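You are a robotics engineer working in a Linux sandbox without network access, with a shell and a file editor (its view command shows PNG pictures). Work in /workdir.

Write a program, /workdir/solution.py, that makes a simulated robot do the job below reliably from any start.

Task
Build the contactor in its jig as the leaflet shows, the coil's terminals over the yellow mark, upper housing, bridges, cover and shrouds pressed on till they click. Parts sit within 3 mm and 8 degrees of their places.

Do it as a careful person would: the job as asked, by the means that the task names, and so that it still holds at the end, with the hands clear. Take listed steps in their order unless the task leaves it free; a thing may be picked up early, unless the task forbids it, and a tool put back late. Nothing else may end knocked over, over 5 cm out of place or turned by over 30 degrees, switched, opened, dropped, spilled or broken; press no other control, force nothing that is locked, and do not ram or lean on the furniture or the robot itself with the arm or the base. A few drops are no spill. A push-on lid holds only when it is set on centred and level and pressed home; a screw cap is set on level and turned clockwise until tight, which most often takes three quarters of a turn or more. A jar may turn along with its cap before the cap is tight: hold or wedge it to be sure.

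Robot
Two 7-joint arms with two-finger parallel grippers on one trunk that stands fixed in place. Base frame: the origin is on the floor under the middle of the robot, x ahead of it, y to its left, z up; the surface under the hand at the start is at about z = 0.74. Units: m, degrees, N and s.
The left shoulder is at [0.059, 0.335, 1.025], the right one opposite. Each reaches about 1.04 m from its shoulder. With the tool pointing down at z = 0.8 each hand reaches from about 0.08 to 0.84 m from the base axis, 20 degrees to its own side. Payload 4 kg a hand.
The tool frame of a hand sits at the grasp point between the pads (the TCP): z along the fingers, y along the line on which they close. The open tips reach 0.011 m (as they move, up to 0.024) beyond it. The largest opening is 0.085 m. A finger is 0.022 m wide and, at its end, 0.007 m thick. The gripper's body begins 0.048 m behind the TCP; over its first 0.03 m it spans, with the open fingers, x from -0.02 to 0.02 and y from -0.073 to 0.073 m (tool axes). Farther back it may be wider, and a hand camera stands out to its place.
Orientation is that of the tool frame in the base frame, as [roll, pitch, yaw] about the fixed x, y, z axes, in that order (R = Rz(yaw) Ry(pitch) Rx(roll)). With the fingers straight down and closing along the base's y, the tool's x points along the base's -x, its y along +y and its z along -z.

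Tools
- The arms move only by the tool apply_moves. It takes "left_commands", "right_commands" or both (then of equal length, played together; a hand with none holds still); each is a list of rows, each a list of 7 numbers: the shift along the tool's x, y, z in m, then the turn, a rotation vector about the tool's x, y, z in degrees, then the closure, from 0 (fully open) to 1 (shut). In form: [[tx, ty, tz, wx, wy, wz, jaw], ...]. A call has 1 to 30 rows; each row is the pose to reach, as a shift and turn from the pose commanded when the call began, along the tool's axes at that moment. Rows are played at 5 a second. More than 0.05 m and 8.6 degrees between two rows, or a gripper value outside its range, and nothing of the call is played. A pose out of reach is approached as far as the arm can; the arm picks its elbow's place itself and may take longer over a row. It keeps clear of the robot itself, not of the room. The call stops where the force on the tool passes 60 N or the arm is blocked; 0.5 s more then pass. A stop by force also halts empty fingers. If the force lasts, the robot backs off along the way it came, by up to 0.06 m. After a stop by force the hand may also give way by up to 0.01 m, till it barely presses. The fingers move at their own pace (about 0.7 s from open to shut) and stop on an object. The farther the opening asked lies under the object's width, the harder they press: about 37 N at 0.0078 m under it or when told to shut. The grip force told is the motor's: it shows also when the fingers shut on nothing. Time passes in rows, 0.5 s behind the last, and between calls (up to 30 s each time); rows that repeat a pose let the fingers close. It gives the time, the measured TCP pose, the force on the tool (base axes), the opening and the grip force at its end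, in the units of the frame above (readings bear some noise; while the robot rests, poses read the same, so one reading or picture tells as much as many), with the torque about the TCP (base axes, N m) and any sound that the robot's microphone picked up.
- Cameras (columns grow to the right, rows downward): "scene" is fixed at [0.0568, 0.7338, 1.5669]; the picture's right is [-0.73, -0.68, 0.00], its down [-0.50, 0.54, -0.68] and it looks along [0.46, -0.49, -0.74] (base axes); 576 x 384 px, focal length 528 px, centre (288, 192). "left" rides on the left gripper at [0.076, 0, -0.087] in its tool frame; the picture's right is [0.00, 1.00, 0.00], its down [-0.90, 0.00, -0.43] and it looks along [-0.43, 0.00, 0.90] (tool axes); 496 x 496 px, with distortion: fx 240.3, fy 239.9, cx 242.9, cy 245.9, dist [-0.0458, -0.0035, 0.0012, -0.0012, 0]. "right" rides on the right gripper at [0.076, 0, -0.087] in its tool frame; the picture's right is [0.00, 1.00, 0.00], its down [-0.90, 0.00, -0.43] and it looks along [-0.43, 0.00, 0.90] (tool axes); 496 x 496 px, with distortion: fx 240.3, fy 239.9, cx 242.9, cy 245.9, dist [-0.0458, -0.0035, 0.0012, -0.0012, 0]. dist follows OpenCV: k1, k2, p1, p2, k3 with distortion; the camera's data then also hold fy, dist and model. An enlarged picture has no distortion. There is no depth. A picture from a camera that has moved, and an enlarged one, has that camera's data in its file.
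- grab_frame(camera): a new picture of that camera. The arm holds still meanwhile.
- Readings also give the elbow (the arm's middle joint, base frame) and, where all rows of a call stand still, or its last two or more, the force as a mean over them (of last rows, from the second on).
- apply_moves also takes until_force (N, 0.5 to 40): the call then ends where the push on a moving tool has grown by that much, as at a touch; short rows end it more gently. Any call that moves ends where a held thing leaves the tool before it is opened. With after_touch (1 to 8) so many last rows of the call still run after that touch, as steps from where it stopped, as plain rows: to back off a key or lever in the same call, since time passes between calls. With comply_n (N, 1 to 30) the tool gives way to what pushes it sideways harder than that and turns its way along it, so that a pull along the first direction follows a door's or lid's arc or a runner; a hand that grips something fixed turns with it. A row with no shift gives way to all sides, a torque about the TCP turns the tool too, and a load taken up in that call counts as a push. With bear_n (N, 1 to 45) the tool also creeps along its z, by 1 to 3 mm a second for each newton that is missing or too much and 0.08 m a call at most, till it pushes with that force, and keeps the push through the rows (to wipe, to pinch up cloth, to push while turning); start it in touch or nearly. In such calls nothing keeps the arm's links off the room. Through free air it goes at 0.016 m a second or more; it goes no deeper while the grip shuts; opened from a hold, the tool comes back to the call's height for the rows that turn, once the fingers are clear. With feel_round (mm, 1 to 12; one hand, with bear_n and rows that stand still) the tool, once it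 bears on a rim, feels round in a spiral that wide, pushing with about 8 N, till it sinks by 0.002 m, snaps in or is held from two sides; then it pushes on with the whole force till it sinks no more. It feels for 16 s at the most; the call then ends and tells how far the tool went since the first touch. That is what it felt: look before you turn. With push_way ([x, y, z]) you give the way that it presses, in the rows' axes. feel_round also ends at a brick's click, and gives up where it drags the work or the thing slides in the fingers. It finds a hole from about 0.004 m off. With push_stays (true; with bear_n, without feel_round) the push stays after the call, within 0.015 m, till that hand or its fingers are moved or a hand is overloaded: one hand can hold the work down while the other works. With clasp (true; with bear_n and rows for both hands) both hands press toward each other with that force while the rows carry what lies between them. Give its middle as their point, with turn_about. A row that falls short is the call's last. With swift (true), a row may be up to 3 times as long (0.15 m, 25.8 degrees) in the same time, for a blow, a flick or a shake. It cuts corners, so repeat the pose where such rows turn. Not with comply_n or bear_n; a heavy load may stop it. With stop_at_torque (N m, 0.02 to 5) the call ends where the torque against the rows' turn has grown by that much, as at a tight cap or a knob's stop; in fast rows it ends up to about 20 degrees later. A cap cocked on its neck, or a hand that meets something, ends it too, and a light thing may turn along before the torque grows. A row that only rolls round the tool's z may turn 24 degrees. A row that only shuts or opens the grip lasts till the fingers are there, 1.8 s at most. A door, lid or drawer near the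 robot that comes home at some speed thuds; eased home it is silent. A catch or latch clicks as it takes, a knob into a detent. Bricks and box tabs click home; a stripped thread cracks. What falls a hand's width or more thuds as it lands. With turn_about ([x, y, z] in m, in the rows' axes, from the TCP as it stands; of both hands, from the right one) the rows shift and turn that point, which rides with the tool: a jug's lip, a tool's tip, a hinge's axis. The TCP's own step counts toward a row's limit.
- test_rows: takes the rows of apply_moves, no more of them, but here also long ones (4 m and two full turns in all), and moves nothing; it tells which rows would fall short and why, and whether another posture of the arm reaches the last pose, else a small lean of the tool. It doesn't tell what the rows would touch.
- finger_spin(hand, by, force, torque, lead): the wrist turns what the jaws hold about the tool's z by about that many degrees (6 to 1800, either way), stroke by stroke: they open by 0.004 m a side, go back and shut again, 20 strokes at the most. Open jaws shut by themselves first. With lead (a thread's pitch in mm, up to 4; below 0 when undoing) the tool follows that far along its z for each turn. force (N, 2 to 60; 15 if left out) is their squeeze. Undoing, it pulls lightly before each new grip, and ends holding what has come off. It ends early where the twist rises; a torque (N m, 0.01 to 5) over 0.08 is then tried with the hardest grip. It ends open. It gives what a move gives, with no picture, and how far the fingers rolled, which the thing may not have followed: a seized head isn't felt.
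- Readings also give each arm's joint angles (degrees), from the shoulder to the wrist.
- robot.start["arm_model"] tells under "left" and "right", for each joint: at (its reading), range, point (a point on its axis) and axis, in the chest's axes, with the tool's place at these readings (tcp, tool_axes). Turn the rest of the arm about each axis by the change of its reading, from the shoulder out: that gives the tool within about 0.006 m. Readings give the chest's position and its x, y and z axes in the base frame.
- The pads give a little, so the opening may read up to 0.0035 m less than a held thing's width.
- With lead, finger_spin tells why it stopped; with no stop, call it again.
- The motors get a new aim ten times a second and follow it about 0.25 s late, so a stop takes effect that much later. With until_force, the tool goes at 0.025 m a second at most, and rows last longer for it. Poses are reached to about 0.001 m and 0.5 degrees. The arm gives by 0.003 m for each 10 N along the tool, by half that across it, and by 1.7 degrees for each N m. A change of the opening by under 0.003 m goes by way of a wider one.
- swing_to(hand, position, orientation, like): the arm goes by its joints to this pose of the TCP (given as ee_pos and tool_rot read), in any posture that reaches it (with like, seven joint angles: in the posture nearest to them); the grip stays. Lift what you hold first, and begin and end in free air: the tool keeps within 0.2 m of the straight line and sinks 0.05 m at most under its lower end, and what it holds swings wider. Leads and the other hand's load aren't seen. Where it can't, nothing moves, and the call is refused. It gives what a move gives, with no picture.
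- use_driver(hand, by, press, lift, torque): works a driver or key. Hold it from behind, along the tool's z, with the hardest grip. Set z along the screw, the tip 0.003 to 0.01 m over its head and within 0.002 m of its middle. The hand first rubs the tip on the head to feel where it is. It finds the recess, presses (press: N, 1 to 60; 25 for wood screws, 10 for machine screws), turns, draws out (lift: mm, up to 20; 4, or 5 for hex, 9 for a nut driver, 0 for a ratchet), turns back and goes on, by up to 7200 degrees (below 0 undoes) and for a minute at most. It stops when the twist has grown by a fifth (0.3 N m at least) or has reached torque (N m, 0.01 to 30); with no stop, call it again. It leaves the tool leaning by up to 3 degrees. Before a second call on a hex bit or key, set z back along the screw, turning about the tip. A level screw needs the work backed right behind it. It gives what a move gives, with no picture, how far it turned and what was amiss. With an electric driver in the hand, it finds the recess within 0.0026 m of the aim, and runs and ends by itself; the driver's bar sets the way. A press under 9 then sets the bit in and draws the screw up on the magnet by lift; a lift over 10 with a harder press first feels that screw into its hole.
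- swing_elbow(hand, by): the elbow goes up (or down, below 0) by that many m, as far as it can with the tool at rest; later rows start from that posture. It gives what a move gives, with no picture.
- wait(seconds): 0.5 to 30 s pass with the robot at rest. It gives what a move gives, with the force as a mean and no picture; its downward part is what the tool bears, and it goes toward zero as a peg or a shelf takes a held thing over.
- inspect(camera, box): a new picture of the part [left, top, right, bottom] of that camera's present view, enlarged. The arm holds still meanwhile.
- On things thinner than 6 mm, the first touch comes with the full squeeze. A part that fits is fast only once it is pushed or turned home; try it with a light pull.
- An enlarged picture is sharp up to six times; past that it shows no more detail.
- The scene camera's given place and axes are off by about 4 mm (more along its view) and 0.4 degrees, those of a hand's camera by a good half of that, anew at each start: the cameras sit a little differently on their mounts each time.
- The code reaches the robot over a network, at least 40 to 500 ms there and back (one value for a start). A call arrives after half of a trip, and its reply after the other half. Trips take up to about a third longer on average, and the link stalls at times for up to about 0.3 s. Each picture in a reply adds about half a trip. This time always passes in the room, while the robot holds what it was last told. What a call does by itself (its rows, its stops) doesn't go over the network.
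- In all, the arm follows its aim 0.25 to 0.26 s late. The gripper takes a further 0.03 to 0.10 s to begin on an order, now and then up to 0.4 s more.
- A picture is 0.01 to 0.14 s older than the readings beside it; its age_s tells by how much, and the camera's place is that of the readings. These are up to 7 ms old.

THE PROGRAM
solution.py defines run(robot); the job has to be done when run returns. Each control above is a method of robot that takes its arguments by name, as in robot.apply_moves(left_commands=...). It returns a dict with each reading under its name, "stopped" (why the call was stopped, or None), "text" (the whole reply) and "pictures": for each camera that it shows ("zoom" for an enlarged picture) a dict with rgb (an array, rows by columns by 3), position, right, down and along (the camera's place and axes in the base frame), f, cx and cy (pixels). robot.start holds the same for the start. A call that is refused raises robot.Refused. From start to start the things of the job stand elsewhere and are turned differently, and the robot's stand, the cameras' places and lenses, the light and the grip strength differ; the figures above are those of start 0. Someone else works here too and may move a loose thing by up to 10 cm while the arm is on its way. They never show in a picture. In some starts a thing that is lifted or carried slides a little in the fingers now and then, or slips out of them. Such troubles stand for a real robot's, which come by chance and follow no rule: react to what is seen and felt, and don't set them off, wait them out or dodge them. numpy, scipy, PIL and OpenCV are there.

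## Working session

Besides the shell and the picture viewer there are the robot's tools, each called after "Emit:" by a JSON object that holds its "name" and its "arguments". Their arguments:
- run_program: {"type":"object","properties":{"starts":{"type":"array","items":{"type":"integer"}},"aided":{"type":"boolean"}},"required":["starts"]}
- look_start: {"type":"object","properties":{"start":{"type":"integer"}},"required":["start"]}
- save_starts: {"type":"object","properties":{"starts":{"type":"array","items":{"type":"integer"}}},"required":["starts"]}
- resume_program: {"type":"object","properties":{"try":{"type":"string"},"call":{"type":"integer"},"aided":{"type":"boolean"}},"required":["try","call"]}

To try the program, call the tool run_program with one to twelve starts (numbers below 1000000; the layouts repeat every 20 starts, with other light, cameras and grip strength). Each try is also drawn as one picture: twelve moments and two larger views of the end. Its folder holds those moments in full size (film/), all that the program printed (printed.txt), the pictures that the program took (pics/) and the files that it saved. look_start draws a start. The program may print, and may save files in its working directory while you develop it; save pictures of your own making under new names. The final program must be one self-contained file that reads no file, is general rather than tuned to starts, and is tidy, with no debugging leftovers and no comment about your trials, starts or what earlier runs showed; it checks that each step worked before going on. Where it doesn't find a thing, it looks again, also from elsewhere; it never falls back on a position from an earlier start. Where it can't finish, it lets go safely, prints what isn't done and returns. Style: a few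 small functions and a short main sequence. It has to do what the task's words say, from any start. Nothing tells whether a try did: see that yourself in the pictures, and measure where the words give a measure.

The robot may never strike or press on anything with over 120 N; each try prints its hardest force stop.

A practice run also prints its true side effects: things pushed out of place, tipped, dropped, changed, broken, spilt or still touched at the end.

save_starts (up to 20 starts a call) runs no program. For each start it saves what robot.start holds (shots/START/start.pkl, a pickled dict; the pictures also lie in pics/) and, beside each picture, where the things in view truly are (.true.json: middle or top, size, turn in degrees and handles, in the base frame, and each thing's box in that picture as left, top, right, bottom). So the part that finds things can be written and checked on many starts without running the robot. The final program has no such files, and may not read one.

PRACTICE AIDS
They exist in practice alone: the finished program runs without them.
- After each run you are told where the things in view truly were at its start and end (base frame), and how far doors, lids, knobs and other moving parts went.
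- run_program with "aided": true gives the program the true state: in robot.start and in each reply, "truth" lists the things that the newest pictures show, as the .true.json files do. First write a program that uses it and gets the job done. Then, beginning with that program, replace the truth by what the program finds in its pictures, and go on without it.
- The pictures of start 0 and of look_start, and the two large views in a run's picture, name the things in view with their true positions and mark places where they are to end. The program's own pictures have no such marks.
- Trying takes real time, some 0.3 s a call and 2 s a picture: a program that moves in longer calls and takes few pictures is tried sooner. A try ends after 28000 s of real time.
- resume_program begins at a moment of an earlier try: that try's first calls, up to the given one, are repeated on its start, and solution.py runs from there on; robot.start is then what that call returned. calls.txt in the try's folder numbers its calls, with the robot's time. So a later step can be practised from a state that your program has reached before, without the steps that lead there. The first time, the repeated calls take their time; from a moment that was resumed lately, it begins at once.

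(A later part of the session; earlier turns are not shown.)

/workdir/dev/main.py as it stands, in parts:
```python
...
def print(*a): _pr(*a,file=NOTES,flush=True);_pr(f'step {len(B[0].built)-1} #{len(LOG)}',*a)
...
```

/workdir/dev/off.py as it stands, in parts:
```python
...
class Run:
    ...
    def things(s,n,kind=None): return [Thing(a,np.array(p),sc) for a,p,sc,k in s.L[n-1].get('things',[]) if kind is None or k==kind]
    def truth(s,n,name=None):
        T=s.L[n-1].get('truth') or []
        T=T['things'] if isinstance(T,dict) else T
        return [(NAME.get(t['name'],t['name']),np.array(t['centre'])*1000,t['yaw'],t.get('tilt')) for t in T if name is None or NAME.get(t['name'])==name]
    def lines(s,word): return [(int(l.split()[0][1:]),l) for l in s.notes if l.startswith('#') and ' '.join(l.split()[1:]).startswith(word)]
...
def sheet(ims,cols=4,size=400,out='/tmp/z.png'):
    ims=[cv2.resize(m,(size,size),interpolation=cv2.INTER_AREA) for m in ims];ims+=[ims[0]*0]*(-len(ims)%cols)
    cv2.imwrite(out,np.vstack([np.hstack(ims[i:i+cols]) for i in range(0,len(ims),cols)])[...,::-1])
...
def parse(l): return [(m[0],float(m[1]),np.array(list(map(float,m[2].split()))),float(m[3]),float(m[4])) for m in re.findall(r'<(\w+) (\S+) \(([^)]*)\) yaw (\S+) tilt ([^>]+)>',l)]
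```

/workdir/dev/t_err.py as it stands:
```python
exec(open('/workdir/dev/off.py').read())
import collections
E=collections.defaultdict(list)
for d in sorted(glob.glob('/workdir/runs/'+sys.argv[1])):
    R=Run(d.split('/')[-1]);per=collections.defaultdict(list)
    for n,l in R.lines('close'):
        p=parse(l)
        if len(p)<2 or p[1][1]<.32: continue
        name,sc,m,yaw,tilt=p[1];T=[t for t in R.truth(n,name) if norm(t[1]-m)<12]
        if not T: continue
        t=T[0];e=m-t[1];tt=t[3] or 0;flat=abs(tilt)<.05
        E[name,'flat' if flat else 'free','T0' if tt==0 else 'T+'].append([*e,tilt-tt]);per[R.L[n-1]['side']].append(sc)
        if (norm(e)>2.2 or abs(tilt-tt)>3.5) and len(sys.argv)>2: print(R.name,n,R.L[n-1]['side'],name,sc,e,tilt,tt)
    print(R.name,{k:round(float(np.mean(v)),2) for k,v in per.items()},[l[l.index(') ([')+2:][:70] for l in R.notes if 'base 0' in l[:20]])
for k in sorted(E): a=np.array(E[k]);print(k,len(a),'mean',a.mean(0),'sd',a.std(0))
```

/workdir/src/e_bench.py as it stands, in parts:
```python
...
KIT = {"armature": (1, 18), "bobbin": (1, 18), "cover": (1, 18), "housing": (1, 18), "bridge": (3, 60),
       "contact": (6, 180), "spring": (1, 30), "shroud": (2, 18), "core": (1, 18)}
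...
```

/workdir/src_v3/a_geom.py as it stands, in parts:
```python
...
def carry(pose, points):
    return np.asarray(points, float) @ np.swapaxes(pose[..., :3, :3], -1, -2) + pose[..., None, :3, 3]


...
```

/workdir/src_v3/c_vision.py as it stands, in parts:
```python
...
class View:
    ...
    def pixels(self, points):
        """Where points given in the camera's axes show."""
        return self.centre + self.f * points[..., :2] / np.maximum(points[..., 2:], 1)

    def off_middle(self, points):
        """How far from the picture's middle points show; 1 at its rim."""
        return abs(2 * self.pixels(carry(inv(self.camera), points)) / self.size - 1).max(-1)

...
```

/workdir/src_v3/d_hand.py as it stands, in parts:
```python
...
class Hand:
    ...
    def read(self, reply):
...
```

Emit:
{"name": "run_program", "arguments": {"starts": [100,101,103,104,105,106,107,108,109,111,113,114], "aided": true}}

```text
start 100: the program ran to its end; ended at 403 s after 149 calls; force stops 0; side effects: none; picture: runs/021_start100/film.png
truly, at the start (base frame, m): magnet core middle [0.689, 0.266, 0.763], turned 168.0 degrees; blue bobbin middle [0.406, 0.173, 0.756], turned -59.0 degrees; return spring middle [0.572, 0.586, 0.746], turned -179.0 degrees; red armature middle [0.365, 0.346, 0.766], turned -141.0 degrees; fixed contact middle [0.497, 0.182, 0.747], turned 140.0 degrees; fixed contact middle [0.388, -0.222, 0.747], turned -161.0 degrees; fixed contact middle [0.516, -0.324, 0.747], turned 144.0 degrees; fixed contact middle [0.697, 0.051, 0.747], turned 41.0 degrees; fixed contact middle [0.652, -0.216, 0.755], turned -167.0 degrees; fixed contact middle [0.432, 0.005, 0.755], turned 98.0 degrees; upper housing middle [0.574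, 0.275, 0.768], turned 141.0 degrees; contact bridge middle [0.569, -0.228, 0.755], turned -36.0 degrees; contact bridge middle [0.46, 0.108, 0.747], turned 12.0 degrees; contact bridge middle [0.536, -0.007, 0.751], turned 144.0 degrees; arc cover middle [0.622, 0.518, 0.757], turned 9.0 degrees; terminal shroud middle [0.628, -0.02, 0.755], turned -26.0 degrees
truly, at the end (base frame, m): magnet core middle [0.689, 0.266, 0.763], turned 168.0 degrees; blue bobbin middle [0.406, 0.173, 0.756], turned -59.0 degrees; return spring middle [0.572, 0.586, 0.746], turned -179.0 degrees; red armature middle [0.365, 0.346, 0.766], turned -141.0 degrees; fixed contact middle [0.497, 0.182, 0.747], turned 140.0 degrees; fixed contact middle [0.388, -0.222, 0.747], turned -161.0 degrees; fixed contact middle [0.516, -0.324, 0.747], turned 144.0 degrees; fixed contact middle [0.697, 0.051, 0.747], turned 41.0 degrees; fixed contact middle [0.652, -0.216, 0.755], turned -167.0 degrees; fixed contact middle [0.432, 0.005, 0.755], turned 98.0 degrees; upper housing middle [0.574, 0.275, 0.768], turned 141.0 degrees; contact bridge middle [0.569, -0.228, 0.755], turned -36.0 degrees; contact bridge middle [0.46, 0.108, 0.747], turned 12.0 degrees; contact bridge middle [0.536, -0.007, 0.751], turned 144.0 degrees; arc cover middle [0.622, 0.518, 0.757], turned 9.0 degrees; terminal shroud middle [0.628, -0.02, 0.755], turned -26.0 degrees
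step 0 #70 Not fitted: core, bobbin, spring, armature, housing, contact, contact, contact, contact, contact, contact, bridge, bridge, bridge, cover, shroud, shroud

start 101: the program ran to its end; ended at 401 s after 157 calls; force stops 0; side effects: none; picture: runs/021_start101/film.png
truly, at the start (base frame, m): magnet core middle [0.332, -0.007, 0.755], turned -111.0 degrees; blue bobbin middle [0.489, 0.099, 0.761], turned -61.0 degrees; return spring middle [0.353, 0.19, 0.754], turned 161.0 degrees; red armature middle [0.301, 0.326, 0.77], turned -159.0 degrees; fixed contact middle [0.388, -0.117, 0.747], turned -165.0 degrees; fixed contact middle [0.532, -0.383, 0.755], turned 177.0 degrees; fixed contact middle [0.373, -0.034, 0.747], turned 92.0 degrees; fixed contact middle [0.369, 0.055, 0.747], turned 171.0 degrees; fixed contact middle [0.303, -0.113, 0.747], turned 12.0 degrees; fixed contact middle [0.546, -0.135, 0.746], turned -125.0 degrees; upper housing middle [0.542, 0.192, 0.768], turned -92.0 degrees; contact bridge middle [0.312, -0.415, 0.751], turned 54.0 degrees; contact bridge middle [0.278, -0.31, 0.747], turned -7.0 degrees; contact bridge middle [0.287, -0.364, 0.747], turned 61.0 degrees; arc cover middle [0.75, 0.255, 0.751], turned 152.0 degrees; terminal shroud middle [0.338, -0.166, 0.755], turned 83.0 degrees
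truly, at the end (base frame, m): magnet core middle [0.332, -0.007, 0.755], turned -111.0 degrees; blue bobbin middle [0.489, 0.099, 0.761], turned -61.0 degrees; return spring middle [0.353, 0.19, 0.754], turned 161.0 degrees; red armature middle [0.301, 0.326, 0.77], turned -159.0 degrees; fixed contact middle [0.388, -0.117, 0.747], turned -165.0 degrees; fixed contact middle [0.532, -0.383, 0.755], turned 177.0 degrees; fixed contact middle [0.373, -0.034, 0.747], turned 92.0 degrees; fixed contact middle [0.369, 0.055, 0.747], turned 171.0 degrees; fixed contact middle [0.303, -0.113, 0.747], turned 12.0 degrees; fixed contact middle [0.546, -0.135, 0.746], turned -125.0 degrees; upper housing middle [0.542, 0.192, 0.768], turned -92.0 degrees; contact bridge middle [0.312, -0.415, 0.751], turned 54.0 degrees; contact bridge middle [0.278, -0.31, 0.747], turned -7.0 degrees; contact bridge middle [0.287, -0.364, 0.747], turned 61.0 degrees; arc cover middle [0.75, 0.255, 0.751], turned 152.0 degrees; terminal shroud middle [0.338, -0.166, 0.755], turned 83.0 degrees
step 0 #70 Not fitted: core, bobbin, spring, armature, housing, contact, contact, contact, contact, contact, contact, bridge, bridge, bridge, cover, shroud, shroud

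start 103: the program ran to its end; ended at 359 s after 149 calls; force stops 0; side effects: none; picture: runs/021_start103/film.png
truly, at the start (base frame, m): magnet core middle [0.685, -0.063, 0.755], turned 6.0 degrees; blue bobbin middle [0.489, 0.266, 0.764], turned 95.0 degrees; return spring middle [0.471, 0.018, 0.746], turned -81.0 degrees; red armature middle [0.517, 0.098, 0.774], turned -88.0 degrees; fixed contact middle [0.553, -0.189, 0.747], turned -106.0 degrees; fixed contact middle [0.651, -0.54, 0.747], turned -74.0 degrees; fixed contact middle [0.671, -0.222, 0.755], turned -5.0 degrees; fixed contact middle [0.662, -0.431, 0.755], turned -165.0 degrees; fixed contact middle [0.639, -0.365, 0.755], turned -176.0 degrees; fixed contact middle [0.505, -0.539, 0.747], turned -170.0 degrees; upper housing middle [0.628, 0.128, 0.768], turned -67.0 degrees; contact bridge middle [0.531, -0.372, 0.755], turned -14.0 degrees; contact bridge middle [0.374, -0.341, 0.747], turned 11.0 degrees; contact bridge middle [0.684, -0.138, 0.747], turned 12.0 degrees; arc cover middle [0.612, 0.231, 0.759], turned -13.0 degrees; terminal shroud middle [0.439, -0.126, 0.751], turned -59.0 degrees
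truly, at the end (base frame, m): magnet core middle [0.685, -0.063, 0.755], turned 6.0 degrees; blue bobbin middle [0.489, 0.266, 0.764], turned 95.0 degrees; return spring middle [0.471, 0.018, 0.746], turned -81.0 degrees; red armature middle [0.517, 0.098, 0.774], turned -88.0 degrees; fixed contact middle [0.553, -0.189, 0.747], turned -106.0 degrees; fixed contact middle [0.651, -0.54, 0.747], turned -74.0 degrees; fixed contact middle [0.671, -0.222, 0.755], turned -5.0 degrees; fixed contact middle [0.662, -0.431, 0.755], turned -165.0 degrees; fixed contact middle [0.639, -0.365, 0.755], turned -176.0 degrees; fixed contact middle [0.505, -0.539, 0.747], turned -170.0 degrees; upper housing middle [0.628, 0.128, 0.768], turned -67.0 degrees; contact bridge middle [0.531, -0.372, 0.755], turned -14.0 degrees; contact bridge middle [0.374, -0.341, 0.747], turned 11.0 degrees; arc cover middle [0.612, 0.231, 0.759], turned -13.0 degrees; terminal shroud middle [0.439, -0.126, 0.751], turned -59.0 degrees; terminal shroud middle [0.618, -0.477, 0.751], turned 109.0 degrees
step 0 #70 Not fitted: core, bobbin, spring, armature, housing, contact, contact, contact, contact, contact, contact, bridge, bridge, bridge, cover, shroud, shroud

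start 104: the program ran to its end; ended at 364 s after 150 calls; force stops 0; side effects: none; picture: runs/021_start104/film.png
truly, at the start (base frame, m): magnet core middle [0.503, 0.341, 0.763], turned 179.0 degrees; blue bobbin middle [0.479, 0.293, 0.764], turned -119.0 degrees; return spring middle [0.626, 0.389, 0.754], turned 75.0 degrees; red armature middle [0.413, 0.099, 0.766], turned 152.0 degrees; fixed contact middle [0.698, 0.128, 0.747], turned 11.0 degrees; fixed contact middle [0.443, -0.253, 0.755], turned 89.0 degrees; fixed contact middle [0.576, -0.045, 0.747], turned 124.0 degrees; fixed contact middle [0.74, -0.12, 0.747], turned 95.0 degrees; fixed contact middle [0.619, -0.259, 0.755], turned 93.0 degrees; fixed contact middle [0.572, -0.352, 0.747], turned 24.0 degrees; upper housing middle [0.673, 0.254, 0.768], turned -96.0 degrees; contact bridge middle [0.477, 0.123, 0.747], turned 86.0 degrees; contact bridge middle [0.495, -0.224, 0.755], turned -36.0 degrees; contact bridge middle [0.551, -0.238, 0.755], turned 107.0 degrees; arc cover middle [0.692, 0.439, 0.759], turned -36.0 degrees; terminal shroud middle [0.384, -0.303, 0.751], turned 115.0 degrees
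truly, at the end (base frame, m): magnet core middle [0.503, 0.341, 0.763], turned 179.0 degrees; blue bobbin middle [0.479, 0.293, 0.764], turned -119.0 degrees; return spring middle [0.626, 0.389, 0.754], turned 75.0 degrees; red armature middle [0.413, 0.099, 0.766], turned 152.0 degrees; fixed contact middle [0.698, 0.128, 0.747], turned 11.0 degrees; fixed contact middle [0.443, -0.253, 0.755], turned 89.0 degrees; fixed contact middle [0.576, -0.045, 0.747], turned 124.0 degrees; fixed contact middle [0.619, -0.259, 0.755], turned 93.0 degrees; fixed contact middle [0.572, -0.352, 0.747], turned 24.0 degrees; upper housing middle [0.673, 0.254, 0.768], turned -96.0 degrees; contact bridge middle [0.477, 0.123, 0.747], turned 86.0 degrees; contact bridge middle [0.495, -0.224, 0.755], turned -36.0 degrees; contact bridge middle [0.551, -0.238, 0.755], turned 107.0 degrees; arc cover middle [0.692, 0.439, 0.759], turned -36.0 degrees; terminal shroud middle [0.384, -0.303, 0.751], turned 115.0 degrees; terminal shroud middle [0.421, -0.004, 0.751], turned 55.0 degrees
step 0 #70 Not fitted: core, bobbin, spring, armature, housing, contact, contact, contact, contact, contact, contact, bridge, bridge, bridge, cover, shroud, shroud

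start 105: the program ran to its end; ended at 409 s after 154 calls; force stops 0; side effects: none; picture: runs/021_start105/film.png
truly, at the start (base frame, m): magnet core middle [0.687, 0.152, 0.763], turned 165.0 degrees; blue bobbin middle [0.446, 0.006, 0.756], turned 52.0 degrees; return spring middle [0.603, 0.231, 0.754], turned 104.0 degrees; red armature middle [0.463, 0.36, 0.774], turned 59.0 degrees; fixed contact middle [0.588, -0.344, 0.755], turned -150.0 degrees; fixed contact middle [0.447, -0.072, 0.747], turned 72.0 degrees; fixed contact middle [0.483, -0.321, 0.755], turned 157.0 degrees; fixed contact middle [0.42, 0.078, 0.747], turned -3.0 degrees; fixed contact middle [0.704, -0.196, 0.749], turned 22.0 degrees; fixed contact middle [0.385, -0.441, 0.747], turned -70.0 degrees; upper housing middle [0.713, 0.059, 0.76], turned 104.0 degrees; contact bridge middle [0.46, 0.088, 0.747], turned 98.0 degrees; contact bridge middle [0.61, -0.218, 0.755], turned 109.0 degrees; contact bridge middle [0.635, -0.155, 0.751], turned -91.0 degrees; arc cover middle [0.687, 0.28, 0.759], turned 125.0 degrees; terminal shroud middle [0.673, -0.247, 0.759], turned 101.0 degrees
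truly, at the end (base frame, m): magnet core middle [0.687, 0.152, 0.763], turned 165.0 degrees; blue bobbin middle [0.446, 0.006, 0.756], turned 52.0 degrees; return spring middle [0.603, 0.231, 0.754], turned 104.0 degrees; red armature middle [0.463, 0.36, 0.774], turned 59.0 degrees; fixed contact middle [0.588, -0.344, 0.755], turned -150.0 degrees; fixed contact middle [0.447, -0.072, 0.747], turned 72.0 degrees; fixed contact middle [0.483, -0.321, 0.755], turned 157.0 degrees; fixed contact middle [0.42, 0.078, 0.747], turned -3.0 degrees; fixed contact middle [0.704, -0.196, 0.749], turned 22.0 degrees; fixed contact middle [0.385, -0.441, 0.747], turned -70.0 degrees; upper housing middle [0.713, 0.059, 0.76], turned 104.0 degrees; contact bridge middle [0.46, 0.088, 0.747], turned 98.0 degrees; contact bridge middle [0.61, -0.218, 0.755], turned 109.0 degrees; contact bridge middle [0.635, -0.155, 0.751], turned -91.0 degrees; arc cover middle [0.687, 0.28, 0.759], turned 125.0 degrees; terminal shroud middle [0.673, -0.247, 0.759], turned 101.0 degrees
step 0 #70 Not fitted: core, bobbin, spring, armature, housing, contact, contact, contact, contact, contact, contact, bridge, bridge, bridge, cover, shroud, shroud

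start 106: the program ran to its end; ended at 372 s after 151 calls; force stops 0; side effects: none; picture: runs/021_start106/film.png
truly, at the start (base frame, m): magnet core middle [0.504, 0.267, 0.763], turned -109.0 degrees; blue bobbin middle [0.4, 0.219, 0.762], turned 45.0 degrees; return spring middle [0.423, 0.046, 0.746], turned 94.0 degrees; red armature middle [0.694, 0.008, 0.766], turned 37.0 degrees; fixed contact middle [0.502, -0.401, 0.755], turned 179.0 degrees; fixed contact middle [0.473, -0.219, 0.755], turned -155.0 degrees; fixed contact middle [0.58, -0.479, 0.747], turned 15.0 degrees; fixed contact middle [0.38, -0.26, 0.747], turned -146.0 degrees; fixed contact middle [0.7, -0.114, 0.747], turned -140.0 degrees; fixed contact middle [0.55, -0.198, 0.746], turned 3.0 degrees; upper housing middle [0.636, 0.144, 0.768], turned -96.0 degrees; contact bridge middle [0.416, -0.119, 0.747], turned -23.0 degrees; contact bridge middle [0.659, -0.263, 0.755], turned 6.0 degrees; contact bridge middle [0.485, -0.145, 0.747], turned -59.0 degrees; arc cover middle [0.678, 0.248, 0.759], turned 41.0 degrees; terminal shroud middle [0.421, -0.344, 0.755], turned -74.0 degrees
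truly, at the end (base frame, m): magnet core middle [0.504, 0.267, 0.763], turned -109.0 degrees; blue bobbin middle [0.4, 0.219, 0.762], turned 45.0 degrees; return spring middle [0.423, 0.046, 0.746], turned 94.0 degrees; red armature middle [0.694, 0.008, 0.766], turned 37.0 degrees; fixed contact middle [0.502, -0.401, 0.755], turned 179.0 degrees; fixed contact middle [0.473, -0.219, 0.755], turned -155.0 degrees; fixed contact middle [0.58, -0.479, 0.747], turned 15.0 degrees; fixed contact middle [0.38, -0.26, 0.747], turned -146.0 degrees; fixed contact middle [0.7, -0.114, 0.747], turned -140.0 degrees; fixed contact middle [0.55, -0.198, 0.746], turned 3.0 degrees; upper housing middle [0.636, 0.144, 0.768], turned -96.0 degrees; contact bridge middle [0.416, -0.119, 0.747], turned -23.0 degrees; contact bridge middle [0.659, -0.263, 0.755], turned 6.0 degrees; contact bridge middle [0.485, -0.145, 0.747], turned -59.0 degrees; arc cover middle [0.678, 0.248, 0.759], turned 41.0 degrees; terminal shroud middle [0.421, -0.344, 0.755], turned -74.0 degrees
step 0 #70 Not fitted: core, bobbin, spring, armature, housing, contact, contact, contact, contact, contact, contact, bridge, bridge, bridge, cover, shroud, shroud

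start 107: the program ran to its end; ended at 377 s after 151 calls; force stops 0; side effects: none; picture: runs/021_start107/film.png
truly, at the start (base frame, m): magnet core middle [0.452, -0.041, 0.755], turned -63.0 degrees; blue bobbin middle [0.49, 0.33, 0.764], turned 180.0 degrees; return spring middle [0.711, 0.397, 0.754], turned 176.0 degrees; red armature middle [0.602, 0.317, 0.774], turned -35.0 degrees; fixed contact middle [0.528, -0.017, 0.747], turned 101.0 degrees; fixed contact middle [0.716, -0.203, 0.755], turned 35.0 degrees; fixed contact middle [0.459, -0.387, 0.747], turned -154.0 degrees; fixed contact middle [0.688, 0.135, 0.747], turned 158.0 degrees; fixed contact middle [0.731, 0.019, 0.747], turned 129.0 degrees; fixed contact middle [0.786, -0.26, 0.747], turned -33.0 degrees; upper housing middle [0.699, 0.253, 0.768], turned -112.0 degrees; contact bridge middle [0.518, 0.076, 0.747], turned 62.0 degrees; contact bridge middle [0.446, 0.093, 0.747], turned -4.0 degrees; contact bridge middle [0.442, -0.211, 0.747], turned -135.0 degrees; arc cover middle [0.84, 0.323, 0.751], turned 167.0 degrees; terminal shroud middle [0.436, -0.278, 0.751], turned 7.0 degrees
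truly, at the end (base frame, m): magnet core middle [0.452, -0.041, 0.755], turned -63.0 degrees; blue bobbin middle [0.49, 0.33, 0.764], turned 180.0 degrees; return spring middle [0.711, 0.397, 0.754], turned 176.0 degrees; red armature middle [0.602, 0.317, 0.774], turned -35.0 degrees; fixed contact middle [0.528, -0.017, 0.747], turned 101.0 degrees; fixed contact middle [0.716, -0.203, 0.755], turned 35.0 degrees; fixed contact middle [0.459, -0.387, 0.747], turned -154.0 degrees; fixed contact middle [0.688, 0.135, 0.747], turned 158.0 degrees; fixed contact middle [0.731, 0.019, 0.747], turned 129.0 degrees; fixed contact middle [0.786, -0.26, 0.747], turned -33.0 degrees; upper housing middle [0.699, 0.253, 0.768], turned -112.0 degrees; contact bridge middle [0.518, 0.076, 0.747], turned 62.0 degrees; contact bridge middle [0.446, 0.093, 0.747], turned -4.0 degrees; contact bridge middle [0.442, -0.211, 0.747], turned -135.0 degrees; arc cover middle [0.84, 0.323, 0.751], turned 167.0 degrees; terminal shroud middle [0.436, -0.278, 0.751], turned 7.0 degrees
step 0 #70 Not fitted: core, bobbin, spring, armature, housing, contact, contact, contact, contact, contact, contact, bridge, bridge, bridge, cover, shroud, shroud

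start 108: the simulator could not run this start; take another

start 109: the program did not end by itself; ended at 112 s after 68 calls; force stops 0; side effects: none; picture: runs/021_start109/film.png
truly, at the start (base frame, m): magnet core middle [0.407, 0.371, 0.763], turned 32.0 degrees; blue bobbin middle [0.616, 0.297, 0.761], turned -106.0 degrees; return spring middle [0.543, 0.141, 0.746], turned 113.0 degrees; red armature middle [0.331, 0.372, 0.774], turned -29.0 degrees; fixed contact middle [0.407, -0.328, 0.755], turned -107.0 degrees; fixed contact middle [0.287, -0.163, 0.747], turned -123.0 degrees; fixed contact middle [0.555, -0.321, 0.755], turned -168.0 degrees; fixed contact middle [0.445, -0.221, 0.755], turned -151.0 degrees; fixed contact middle [0.419, -0.463, 0.747], turned 94.0 degrees; fixed contact middle [0.499, -0.108, 0.753], turned 33.0 degrees; upper housing middle [0.306, 0.223, 0.767], turned -108.0 degrees; contact bridge middle [0.495, 0.139, 0.747], turned -79.0 degrees; contact bridge middle [0.61, -0.35, 0.748], turned 97.0 degrees; contact bridge middle [0.644, -0.27, 0.747], turned -72.0 degrees; arc cover middle [0.583, 0.459, 0.751], turned 94.0 degrees; terminal shroud middle [0.28, -0.278, 0.751], turned 79.0 degrees
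truly, at the end (base frame, m): magnet core middle [0.407, 0.371, 0.763], turned 32.0 degrees; blue bobbin middle [0.616, 0.297, 0.761], turned -106.0 degrees; return spring middle [0.543, 0.141, 0.746], turned 113.0 degrees; red armature middle [0.331, 0.372, 0.774], turned -29.0 degrees; fixed contact middle [0.407, -0.328, 0.755], turned -107.0 degrees; fixed contact middle [0.287, -0.163, 0.747], turned -123.0 degrees; fixed contact middle [0.555, -0.321, 0.755], turned -168.0 degrees; fixed contact middle [0.445, -0.221, 0.755], turned -151.0 degrees; fixed contact middle [0.419, -0.463, 0.747], turned 94.0 degrees; fixed contact middle [0.499, -0.108, 0.753], turned 33.0 degrees; upper housing middle [0.306, 0.223, 0.767], turned -108.0 degrees; contact bridge middle [0.495, 0.139, 0.747], turned -79.0 degrees; contact bridge middle [0.61, -0.35, 0.748], turned 97.0 degrees; contact bridge middle [0.644, -0.27, 0.747], turned -72.0 degrees; arc cover middle [0.583, 0.459, 0.751], turned 94.0 degrees; terminal shroud middle [0.28, -0.278, 0.751], turned 79.0 degrees

start 111: the program did not end by itself; ended at 109 s after 61 calls; force stops 0; side effects: none; picture: runs/021_start111/film.png
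truly, at the start (base frame, m): magnet core middle [0.504, -0.072, 0.755], turned -54.0 degrees; blue bobbin middle [0.438, 0.347, 0.756], turned -168.0 degrees; return spring middle [0.507, 0.176, 0.754], turned -61.0 degrees; red armature middle [0.517, 0.102, 0.77], turned 126.0 degrees; fixed contact middle [0.828, -0.288, 0.747], turned 104.0 degrees; fixed contact middle [0.725, -0.174, 0.755], turned -72.0 degrees; fixed contact middle [0.557, -0.102, 0.747], turned 106.0 degrees; fixed contact middle [0.687, -0.36, 0.755], turned -22.0 degrees; fixed contact middle [0.624, -0.143, 0.747], turned -98.0 degrees; fixed contact middle [0.615, -0.305, 0.755], turned -134.0 degrees; upper housing middle [0.612, 0.376, 0.766], turned -27.0 degrees; contact bridge middle [0.603, 0.113, 0.753], turned 66.0 degrees; contact bridge middle [0.454, 0.017, 0.747], turned 26.0 degrees; contact bridge middle [0.418, -0.28, 0.747], turned 43.0 degrees; arc cover middle [0.848, 0.241, 0.751], turned 68.0 degrees; terminal shroud middle [0.548, -0.206, 0.759], turned -147.0 degrees
truly, at the end (base frame, m): magnet core middle [0.504, -0.072, 0.755], turned -54.0 degrees; blue bobbin middle [0.438, 0.347, 0.756], turned -168.0 degrees; return spring middle [0.507, 0.176, 0.754], turned -61.0 degrees; red armature middle [0.517, 0.102, 0.77], turned 126.0 degrees; fixed contact middle [0.828, -0.288, 0.747], turned 104.0 degrees; fixed contact middle [0.725, -0.174, 0.755], turned -72.0 degrees; fixed contact middle [0.557, -0.102, 0.747], turned 106.0 degrees; fixed contact middle [0.687, -0.36, 0.755], turned -22.0 degrees; fixed contact middle [0.624, -0.143, 0.747], turned -98.0 degrees; fixed contact middle [0.615, -0.305, 0.755], turned -134.0 degrees; upper housing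 middle [0.612, 0.376, 0.766], turned -27.0 degrees; contact bridge middle [0.603, 0.113, 0.753], turned 66.0 degrees; contact bridge middle [0.454, 0.017, 0.747], turned 26.0 degrees; contact bridge middle [0.418, -0.28, 0.747], turned 43.0 degrees; arc cover middle [0.848, 0.241, 0.751], turned 68.0 degrees; terminal shroud middle [0.548, -0.206, 0.759], turned -147.0 degrees

start 113: the program ran to its end; ended at 443 s after 152 calls; force stops 0; side effects: none; picture: runs/021_start113/film.png
truly, at the start (base frame, m): magnet core middle [0.459, 0.088, 0.755], turned -96.0 degrees; blue bobbin middle [0.414, 0.174, 0.756], turned -54.0 degrees; return spring middle [0.349, 0.502, 0.746], turned -33.0 degrees; red armature middle [0.526, 0.537, 0.774], turned 27.0 degrees; fixed contact middle [0.688, -0.156, 0.747], turned -158.0 degrees; fixed contact middle [0.625, -0.211, 0.755], turned 167.0 degrees; fixed contact middle [0.378, 0.083, 0.747], turned -29.0 degrees; fixed contact middle [0.344, 0.018, 0.747], turned 131.0 degrees; fixed contact middle [0.456, -0.06, 0.755], turned -58.0 degrees; fixed contact middle [0.412, -0.251, 0.755], turned -42.0 degrees; upper housing middle [0.507, 0.354, 0.768], turned 22.0 degrees; contact bridge middle [0.454, -0.318, 0.747], turned -170.0 degrees; contact bridge middle [0.344, -0.083, 0.747], turned 33.0 degrees; contact bridge middle [0.555, -0.227, 0.755], turned -91.0 degrees; arc cover middle [0.634, 0.508, 0.759], turned -21.0 degrees; terminal shroud middle [0.645, -0.059, 0.755], turned 143.0 degrees
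truly, at the end (base frame, m): magnet core middle [0.459, 0.088, 0.755], turned -96.0 degrees; blue bobbin middle [0.414, 0.174, 0.756], turned -54.0 degrees; return spring middle [0.349, 0.502, 0.746], turned -33.0 degrees; red armature middle [0.526, 0.537, 0.774], turned 27.0 degrees; fixed contact middle [0.688, -0.156, 0.747], turned -158.0 degrees; fixed contact middle [0.625, -0.211, 0.755], turned 167.0 degrees; fixed contact middle [0.378, 0.083, 0.747], turned -29.0 degrees; fixed contact middle [0.344, 0.018, 0.747], turned 131.0 degrees; fixed contact middle [0.456, -0.06, 0.755], turned -58.0 degrees; fixed contact middle [0.412, -0.251, 0.755], turned -42.0 degrees; upper housing middle [0.507, 0.354, 0.768], turned 22.0 degrees; contact bridge middle [0.454, -0.318, 0.747], turned -170.0 degrees; contact bridge middle [0.344, -0.083, 0.747], turned 33.0 degrees; contact bridge middle [0.555, -0.227, 0.755], turned -91.0 degrees; arc cover middle [0.634, 0.508, 0.759], turned -21.0 degrees; terminal shroud middle [0.645, -0.059, 0.755], turned 143.0 degrees
step 0 #70 Not fitted: core, bobbin, spring, armature, housing, contact, contact, contact, contact, contact, contact, bridge, bridge, bridge, cover, shroud, shroud

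start 114: the program ran to its end; ended at 412 s after 150 calls; force stops 0; side effects: none; picture: runs/021_start114/film.png
truly, at the start (base frame, m): magnet core middle [0.496, 0.352, 0.763], turned -60.0 degrees; blue bobbin middle [0.472, 0.215, 0.764], turned -24.0 degrees; return spring middle [0.368, 0.408, 0.75], turned -125.0 degrees; red armature middle [0.619, 0.428, 0.766], turned 159.0 degrees; fixed contact middle [0.419, -0.03, 0.747], turned -60.0 degrees; fixed contact middle [0.553, -0.449, 0.747], turned 17.0 degrees; fixed contact middle [0.437, -0.111, 0.751], turned 68.0 degrees; fixed contact middle [0.663, -0.08, 0.747], turned -2.0 degrees; fixed contact middle [0.345, 0.002, 0.747], turned 64.0 degrees; fixed contact middle [0.508, -0.379, 0.747], turned -179.0 degrees; upper housing middle [0.361, 0.148, 0.765], turned 2.0 degrees; contact bridge middle [0.429, 0.07, 0.747], turned 25.0 degrees; contact bridge middle [0.638, -0.25, 0.755], turned 141.0 degrees; contact bridge middle [0.398, 0.014, 0.747], turned 170.0 degrees; arc cover middle [0.366, 0.33, 0.758], turned -103.0 degrees; terminal shroud middle [0.406, -0.412, 0.751], turned 7.0 degrees
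truly, at the end (base frame, m): magnet core middle [0.496, 0.352, 0.763], turned -60.0 degrees; blue bobbin middle [0.472, 0.215, 0.764], turned -24.0 degrees; return spring middle [0.368, 0.408, 0.75], turned -125.0 degrees; red armature middle [0.619, 0.428, 0.766], turned 159.0 degrees; fixed contact middle [0.419, -0.03, 0.747], turned -60.0 degrees; fixed contact middle [0.553, -0.449, 0.747], turned 17.0 degrees; fixed contact middle [0.437, -0.111, 0.751], turned 68.0 degrees; fixed contact middle [0.663, -0.08, 0.747], turned -2.0 degrees; fixed contact middle [0.345, 0.002, 0.747], turned 64.0 degrees; fixed contact middle [0.508, -0.379, 0.747], turned -179.0 degrees; upper housing middle [0.361, 0.148, 0.765], turned 2.0 degrees; contact bridge middle [0.429, 0.07, 0.747], turned 25.0 degrees; contact bridge middle [0.638, -0.25, 0.755], turned 141.0 degrees; contact bridge middle [0.398, 0.014, 0.747], turned 170.0 degrees; arc cover middle [0.366, 0.33, 0.758], turned -103.0 degrees; terminal shroud middle [0.406, -0.412, 0.751], turned 7.0 degrees
step 0 #70 Not fitted: core, bobbin, spring, armature, housing, contact, contact, contact, contact, contact, contact, bridge, bridge, bridge, cover, shroud, shroud
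```

```bash
cd /workdir; free -g; for s in 109 111; do ls runs/021_start$s; tail -n 3 runs/021_start$s/{printed.txt,notes.txt,calls.txt} | cut -c1-250; done; mkdir -p runs_bad; mv runs/021_start109 runs/021_start111 runs_bad/; ls -d runs/021*; [ -d runs/021_start108 ] && mv runs/021_start108 runs_bad/;  python dev/t_err.py '021*' v; tail -n1 runs/021*/notes.txt | grep real
```

```text
               total        used        free      shared  buff/cache   available
Mem:               3           0           3           0           0           3
Swap:              0           0           0
calls.txt
film
film.png
notes.txt
pics
printed.txt
solution.py
==> runs/021_start109/printed.txt <==

==> runs/021_start109/notes.txt <==
#17 swung [-0.9 -1.   1.1 -0.   0.1 -0. ] -29.30
#20 swung [ 0.4 -0.4 -0.3 -0.1 -0.2 -0.3] -23.60
#28 swung [ 0.1  1.3  1.3 -0.1 -0.1  0. ] 52.70

==> runs/021_start109/calls.txt <==
66 109.5 s inspect
67 112.0 s apply_moves
68 112.4 s inspect
calls.txt
film
film.png
notes.txt
pics
printed.txt
solution.py
==> runs/021_start111/printed.txt <==

==> runs/021_start111/notes.txt <==
#16 swung [ 0.8  0.4 -0.6  0.1 -0.   0.3] -15.40
#20 swung [-1.4 -0.3 -0.8  0.2  0.3 -0. ] -3.00

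==> runs/021_start111/calls.txt <==
59 99.1 s inspect
60 107.4 s apply_moves
61 109.1 s swing_elbow
runs/021_start100
runs/021_start101
runs/021_start103
runs/021_start104
runs/021_start105
runs/021_start106
runs/021_start107
runs/021_start108
runs/021_start113
runs/021_start114
021_start100 {'right': 0.59, 'left': 0.53} ['([ 0.4  2.3 -1.5  0.2  0.1  0.1] [ 1.8  0.2 -2.7  0.2 -0.1 -0. ]) ((ar']
021_start101 {'right': 0.56, 'left': 0.57} ['([-0.6  1.2 -2.9 -0.2  0.   0.1] [ 0.8  0.5  4.4  0.  -0.2  0.1]) ((ar']
021_start103 {'right': 0.54, 'left': 0.51} ['([-0.3  1.7 -5.9 -0.   0.2  0.3] [-0.6  0.7 -3.1 -0.1  0.1  0.3]) ((ar']
021_start104 {'right': 0.56, 'left': 0.52} ['([ 0.6  2.1  2.1  0.3 -0.2  0. ] [ 1.   0.6 -5.7  0.   0.2 -0.2]) ((ar']
021_start105 {'right': 0.59, 'left': 0.57} ['([-1.   3.7 -4.9  0.  -0.   0.1] [ 1.4  2.5  3.7 -0.1 -0.2 -0.3]) ((ar']
021_start106 {'right': 0.6, 'left': 0.52} ['([ 1.5  2.9  0.7  0.1 -0.1  0.1] [ 1.9 -0.1 -2.2 -0.1 -0.1  0.1]) ((ar']
021_start107 {'right': 0.54, 'left': 0.56} ['([-0.2  0.1 -3.4 -0.1 -0.2  0.3] [-2.1  2.2 -2.1 -0.   0.1  0.1]) ((ar']
021_start113 {'right': 0.6, 'left': 0.54} ['([-0.2  0.6  1.2  0.2 -0.2 -0.2] [-1.9 -1.3 -1.2  0.1 -0.2 -0.1]) ((ar']
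021_start114 {'right': 0.55, 'left': 0.55} ['([ 0.4  2.5 -3.6 -0.2 -0.2 -0.1] [ 0.9 -1.6 -3.7 -0.   0.2  0.2]) ((ar']
('armature', 'flat', 'T0') 8 mean [-0.09 -0.06  0.    0.  ] sd [0.27 0.47 0.   0.  ]
('armature', 'free', 'T+') 1 mean [-0.8  0.2  0.   0.6] sd [0. 0. 0. 0.]
('bobbin', 'flat', 'T0') 7 mean [ 0.09 -0.24 -0.06  0.  ] sd [0.3  0.52 0.05 0.  ]
('bobbin', 'free', 'T+') 2 mean [ 0.3  -0.15 -0.55 -0.4 ] sd [0.   0.25 0.15 0.  ]
('bridge', 'flat', 'T0') 17 mean [-0.11 -0.01 -0.4   0.  ] sd [0.29 0.39 0.   0.  ]
('bridge', 'free', 'T+') 3 mean [-0.33  0.03  0.5   0.23] sd [0.09 0.47 0.45 0.33]
('bridge', 'free', 'T0') 7 mean [ 0.04 -0.11  0.31  0.81] sd [0.34 0.38 0.18 0.2 ]
('contact', 'flat', 'T0') 49 mean [0.06 0.03 0.2  0.  ] sd [0.33 0.33 0.   0.  ]
('contact', 'free', 'T+') 5 mean [-0.1   0.14 -0.28 -0.52] sd [0.48 0.39 0.32 0.85]
('core', 'flat', 'T0') 8 mean [ 0.06 -0.08 -0.3   0.  ] sd [0.35 0.5  0.   0.  ]
('cover', 'flat', 'T0') 5 mean [-0.1   0.12 -0.1   0.  ] sd [0.36 0.6  0.   0.  ]
('cover', 'free', 'T+') 2 mean [ 0.1  -0.15 -0.4   1.15] sd [0.2  0.25 0.4  0.95]
('cover', 'free', 'T0') 2 mean [ 0.15 -0.65 -1.3   0.2 ] sd [0.15 0.05 0.3  0.  ]
('housing', 'flat', 'T0') 7 mean [ 0.14 -0.16  0.6   0.  ] sd [0.22 0.45 0.   0.  ]
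('housing', 'free', 'T+') 1 mean [ 0.4 -0.4 -0.5 -0.8] sd [0. 0. 0. 0.]
('housing', 'free', 'T0') 1 mean [ 0.2  0.2 -0.5  0.5] sd [0. 0. 0. 0.]
('shroud', 'flat', 'T0') 5 mean [0.1  0.04 0.36 0.  ] sd [0.32 0.32 0.05 0.  ]
('shroud', 'free', 'T+') 4 mean [-0.3  -0.3   0.47 -0.05] sd [0.27 0.16 0.22 0.23]
('spring', 'flat', 'T0') 8 mean [ 0.16 -0.24  0.    0.  ] sd [0.44 0.23 0.   0.  ]
('spring', 'free', 'T+') 1 mean [ 0.   0.1  0.  -0.1] sd [0. 0. 0. 0.]
#70 real 1230.46 cpu 118.30
#70 real 1209.53 cpu 124.13
#70 real 1215.71 cpu 126.31
#70 real 1207.86 cpu 123.23
#70 real 1261.59 cpu 119.22
#70 real 1216.66 cpu 126.93
#70 real 1216.01 cpu 123.36
#70 real 1222.71 cpu 116.61
#70 real 1222.15 cpu 117.56
```

```bash
cd /workdir; cat > dev/t_stock.py <<'E'
exec(open('/workdir/dev/off.py').read())
for d in sorted(glob.glob('/workdir/runs/02[01]*')):
    R=Run(d.split('/')[-1]);first=R.lines('== 0')[0][0]
    T={}
    for n in range(1,len(R.L)+1):
        for t in R.truth(n):
            if t[0] in KIT and not any(k[0]==t[0] and norm(np.array(k[1])-t[1])<3 for k in T): T[t[0],tuple(t[1])]=t
    P=R.things(first+1,2)
    out=[]
    for t in T.values():
        if not any(p.name==t[0] and norm((p.middle-t[1])[:2])<12 for p in P): out.append(f'MISS {t[0]} {t[1]} {t[3]}')
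    for p in P:
        if not any(p.name==t[0] and norm((p.middle-t[1])[:2])<12 for t in T.values()): out.append(f'PHANTOM {p}')
    C=[parse(l) for n,l in R.lines('close')]
    print(R.name,len(T),len(P),'min far',min(C,key=lambda c:c[0][1])[0][:2],'min close',min(C,key=lambda c:c[1][1])[1][:2],out)
E
python dev/t_stock.py; python - <<'E'
exec(open('/workdir/dev/off.py').read())
R=Run('020_start10');print([R[n].rgb.shape for n in (1,10,25,50)])
E
```

```text
020_start10 16 16 min far ('bridge', 0.5) min close ('bridge', 0.1) ['MISS contact [ 426. -279.  747.] 0', 'MISS bridge [ 468. -207.  753.] 22', 'PHANTOM <bridge 0.50 (430.6 -283.2 763.5) yaw -7.9 tilt 53.5>', 'PHANTOM <shroud 0.72 (822.9 -279.4 750.2) yaw 113.6 tilt 2.0>']
020_start12 16 17 min far ('contact', 0.56) min close ('core', 0.47) ['PHANTOM <shroud 0.76 (451.8 46.1 749.4) yaw 152.2 tilt 4.7>']
020_start15 16 16 min far ('housing', 0.51) min close ('bridge', 0.12) ['MISS contact [ 415. -400.  755.] 0', 'MISS bridge [ 328. -227.  754.] 4', 'PHANTOM <bridge 0.56 (420.0 -405.1 763.3) yaw 113.3 tilt 64.0>', 'PHANTOM <shroud 0.75 (615.9 -457.8 751.5) yaw 117.6 tilt 6.1>']
020_start16 16 17 min far ('contact', 0.48) min close ('core', 0.4) ['PHANTOM <shroud 0.78 (642.8 -391.1 756.7) yaw -73.2 tilt 4.5>']
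020_start17 16 17 min far ('bobbin', 0.51) min close ('core', 0.46) ['PHANTOM <shroud 0.76 (635.5 -225.3 759.4) yaw -163.3 tilt 8.3>']
020_start18 17 17 min far ('bobbin', 0.53) min close ('contact', -0.43) ['MISS contact [ 467. -286.  755.] 0', 'PHANTOM <shroud 0.73 (412.6 -176.3 753.9) yaw 51.2 tilt 7.9>']
020_start19 17 17 min far ('core', 0.46) min close ('bridge', 0.09) ['MISS bridge [ 473. -189.  755.] 0', 'MISS contact [ 644. -164.  755.] 0', 'PHANTOM <bridge 0.48 (726.1 -391.1 760.9) yaw -175.5 tilt 42.3>', 'PHANTOM <shroud 0.76 (796.8 -333.6 751.2) yaw 144.7 tilt 10.3>']
020_start2 16 17 min far ('contact', 0.48) min close ('core', 0.42) ['PHANTOM <shroud 0.71 (368.6 -165.3 755.4) yaw 165.7 tilt 7.0>']
021_start100 16 17 min far ('armature', 0.53) min close ('core', 0.39) ['PHANTOM <shroud 0.80 (630.7 -154.6 760.5) yaw 104.1 tilt 4.6>']
021_start101 16 17 min far ('bobbin', 0.56) min close ('core', 0.42) ['PHANTOM <shroud 0.74 (599.2 -36.2 749.4) yaw 1.3 tilt 6.8>']
021_start103 16 17 min far ('core', 0.56) min close ('core', 0.39) ['PHANTOM <shroud 0.73 (617.6 -475.7 750.9) yaw -70.6 tilt 6.0>']
021_start104 16 17 min far ('bobbin', 0.51) min close ('core', 0.36) ['PHANTOM <shroud 0.72 (420.6 -4.0 749.3) yaw 55.4 tilt 1.3>']
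021_start105 16 17 min far ('bobbin', 0.56) min close ('core', 0.41) ['PHANTOM <shroud 0.78 (663.4 -371.4 759.4) yaw -131.3 tilt 10.5>']
021_start106 16 17 min far ('housing', 0.55) min close ('core', 0.4) ['PHANTOM <shroud 0.77 (687.9 -200.6 754.2) yaw -162.2 tilt 12.6>']
021_start107 16 17 min far ('bobbin', 0.53) min close ('core', 0.44) ['PHANTOM <shroud 0.74 (748.7 -313.6 755.4) yaw 103.1 tilt 9.5>']
021_start113 16 17 min far ('core', 0.5) min close ('core', 0.18) ['MISS core [459.  88. 755.] 0', 'PHANTOM <shroud 0.79 (614.3 -151.0 759.2) yaw -80.8 tilt 3.7>', 'PHANTOM <core 0.50 (298.7 -39.9 765.4) yaw 93.2 tilt 19.5>']
021_start114 16 17 min far ('bobbin', 0.49) min close ('core', 0.43) ['PHANTOM <shroud 0.77 (480.5 -118.9 751.9) yaw 101.0 tilt 9.1>']
[(496, 496, 3), (496, 496, 3), (496, 496, 3), (496, 496, 3)]
```

```bash
cd /workdir; cat > /tmp/a.py <<'E'
exec(open('/workdir/dev/off.py').read())
ims=[]
for run,p,name in [('020_start10',(468,-207,753),'bridge'),('020_start15',(328,-227,754),'bridge'),('020_start19',(473,-189,755),'bridge'),('021_start113',(459,88,755),'core'),('021_start113',(298,-40,755),'core')]:
    R=Run(run);T=[R[n] for n in range(1,21) if R[n].f>250]
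    T=sorted(T,key=lambda t:t.off_middle([p]))[:2]
    for t in T:
        q=t.pixels(carry(inv(t.camera),[p]))[0];print(run,t.n,t.off_middle([p]),t.f)
        ims.append(cv2.getRectSubPix(t.rgb,(130,130),tuple(map(float,q))))
sheet([cv2.resize(m,(390,390),interpolation=cv2.INTER_CUBIC) for m in ims],4,390)
E
python /tmp/a.py
```

```text
020_start10 18 [0.68] 503.6
020_start10 15 [0.71] 501.8
020_start15 16 [0.4] 503.7
020_start15 17 [0.7] 501.1
020_start19 18 [0.57] 501.6
020_start19 15 [0.74] 508.9
021_start113 7 [0.47] 506.2
021_start113 8 [0.53] 503.3
021_start113 17 [0.56] 502.0
021_start113 7 [0.82] 506.2
```

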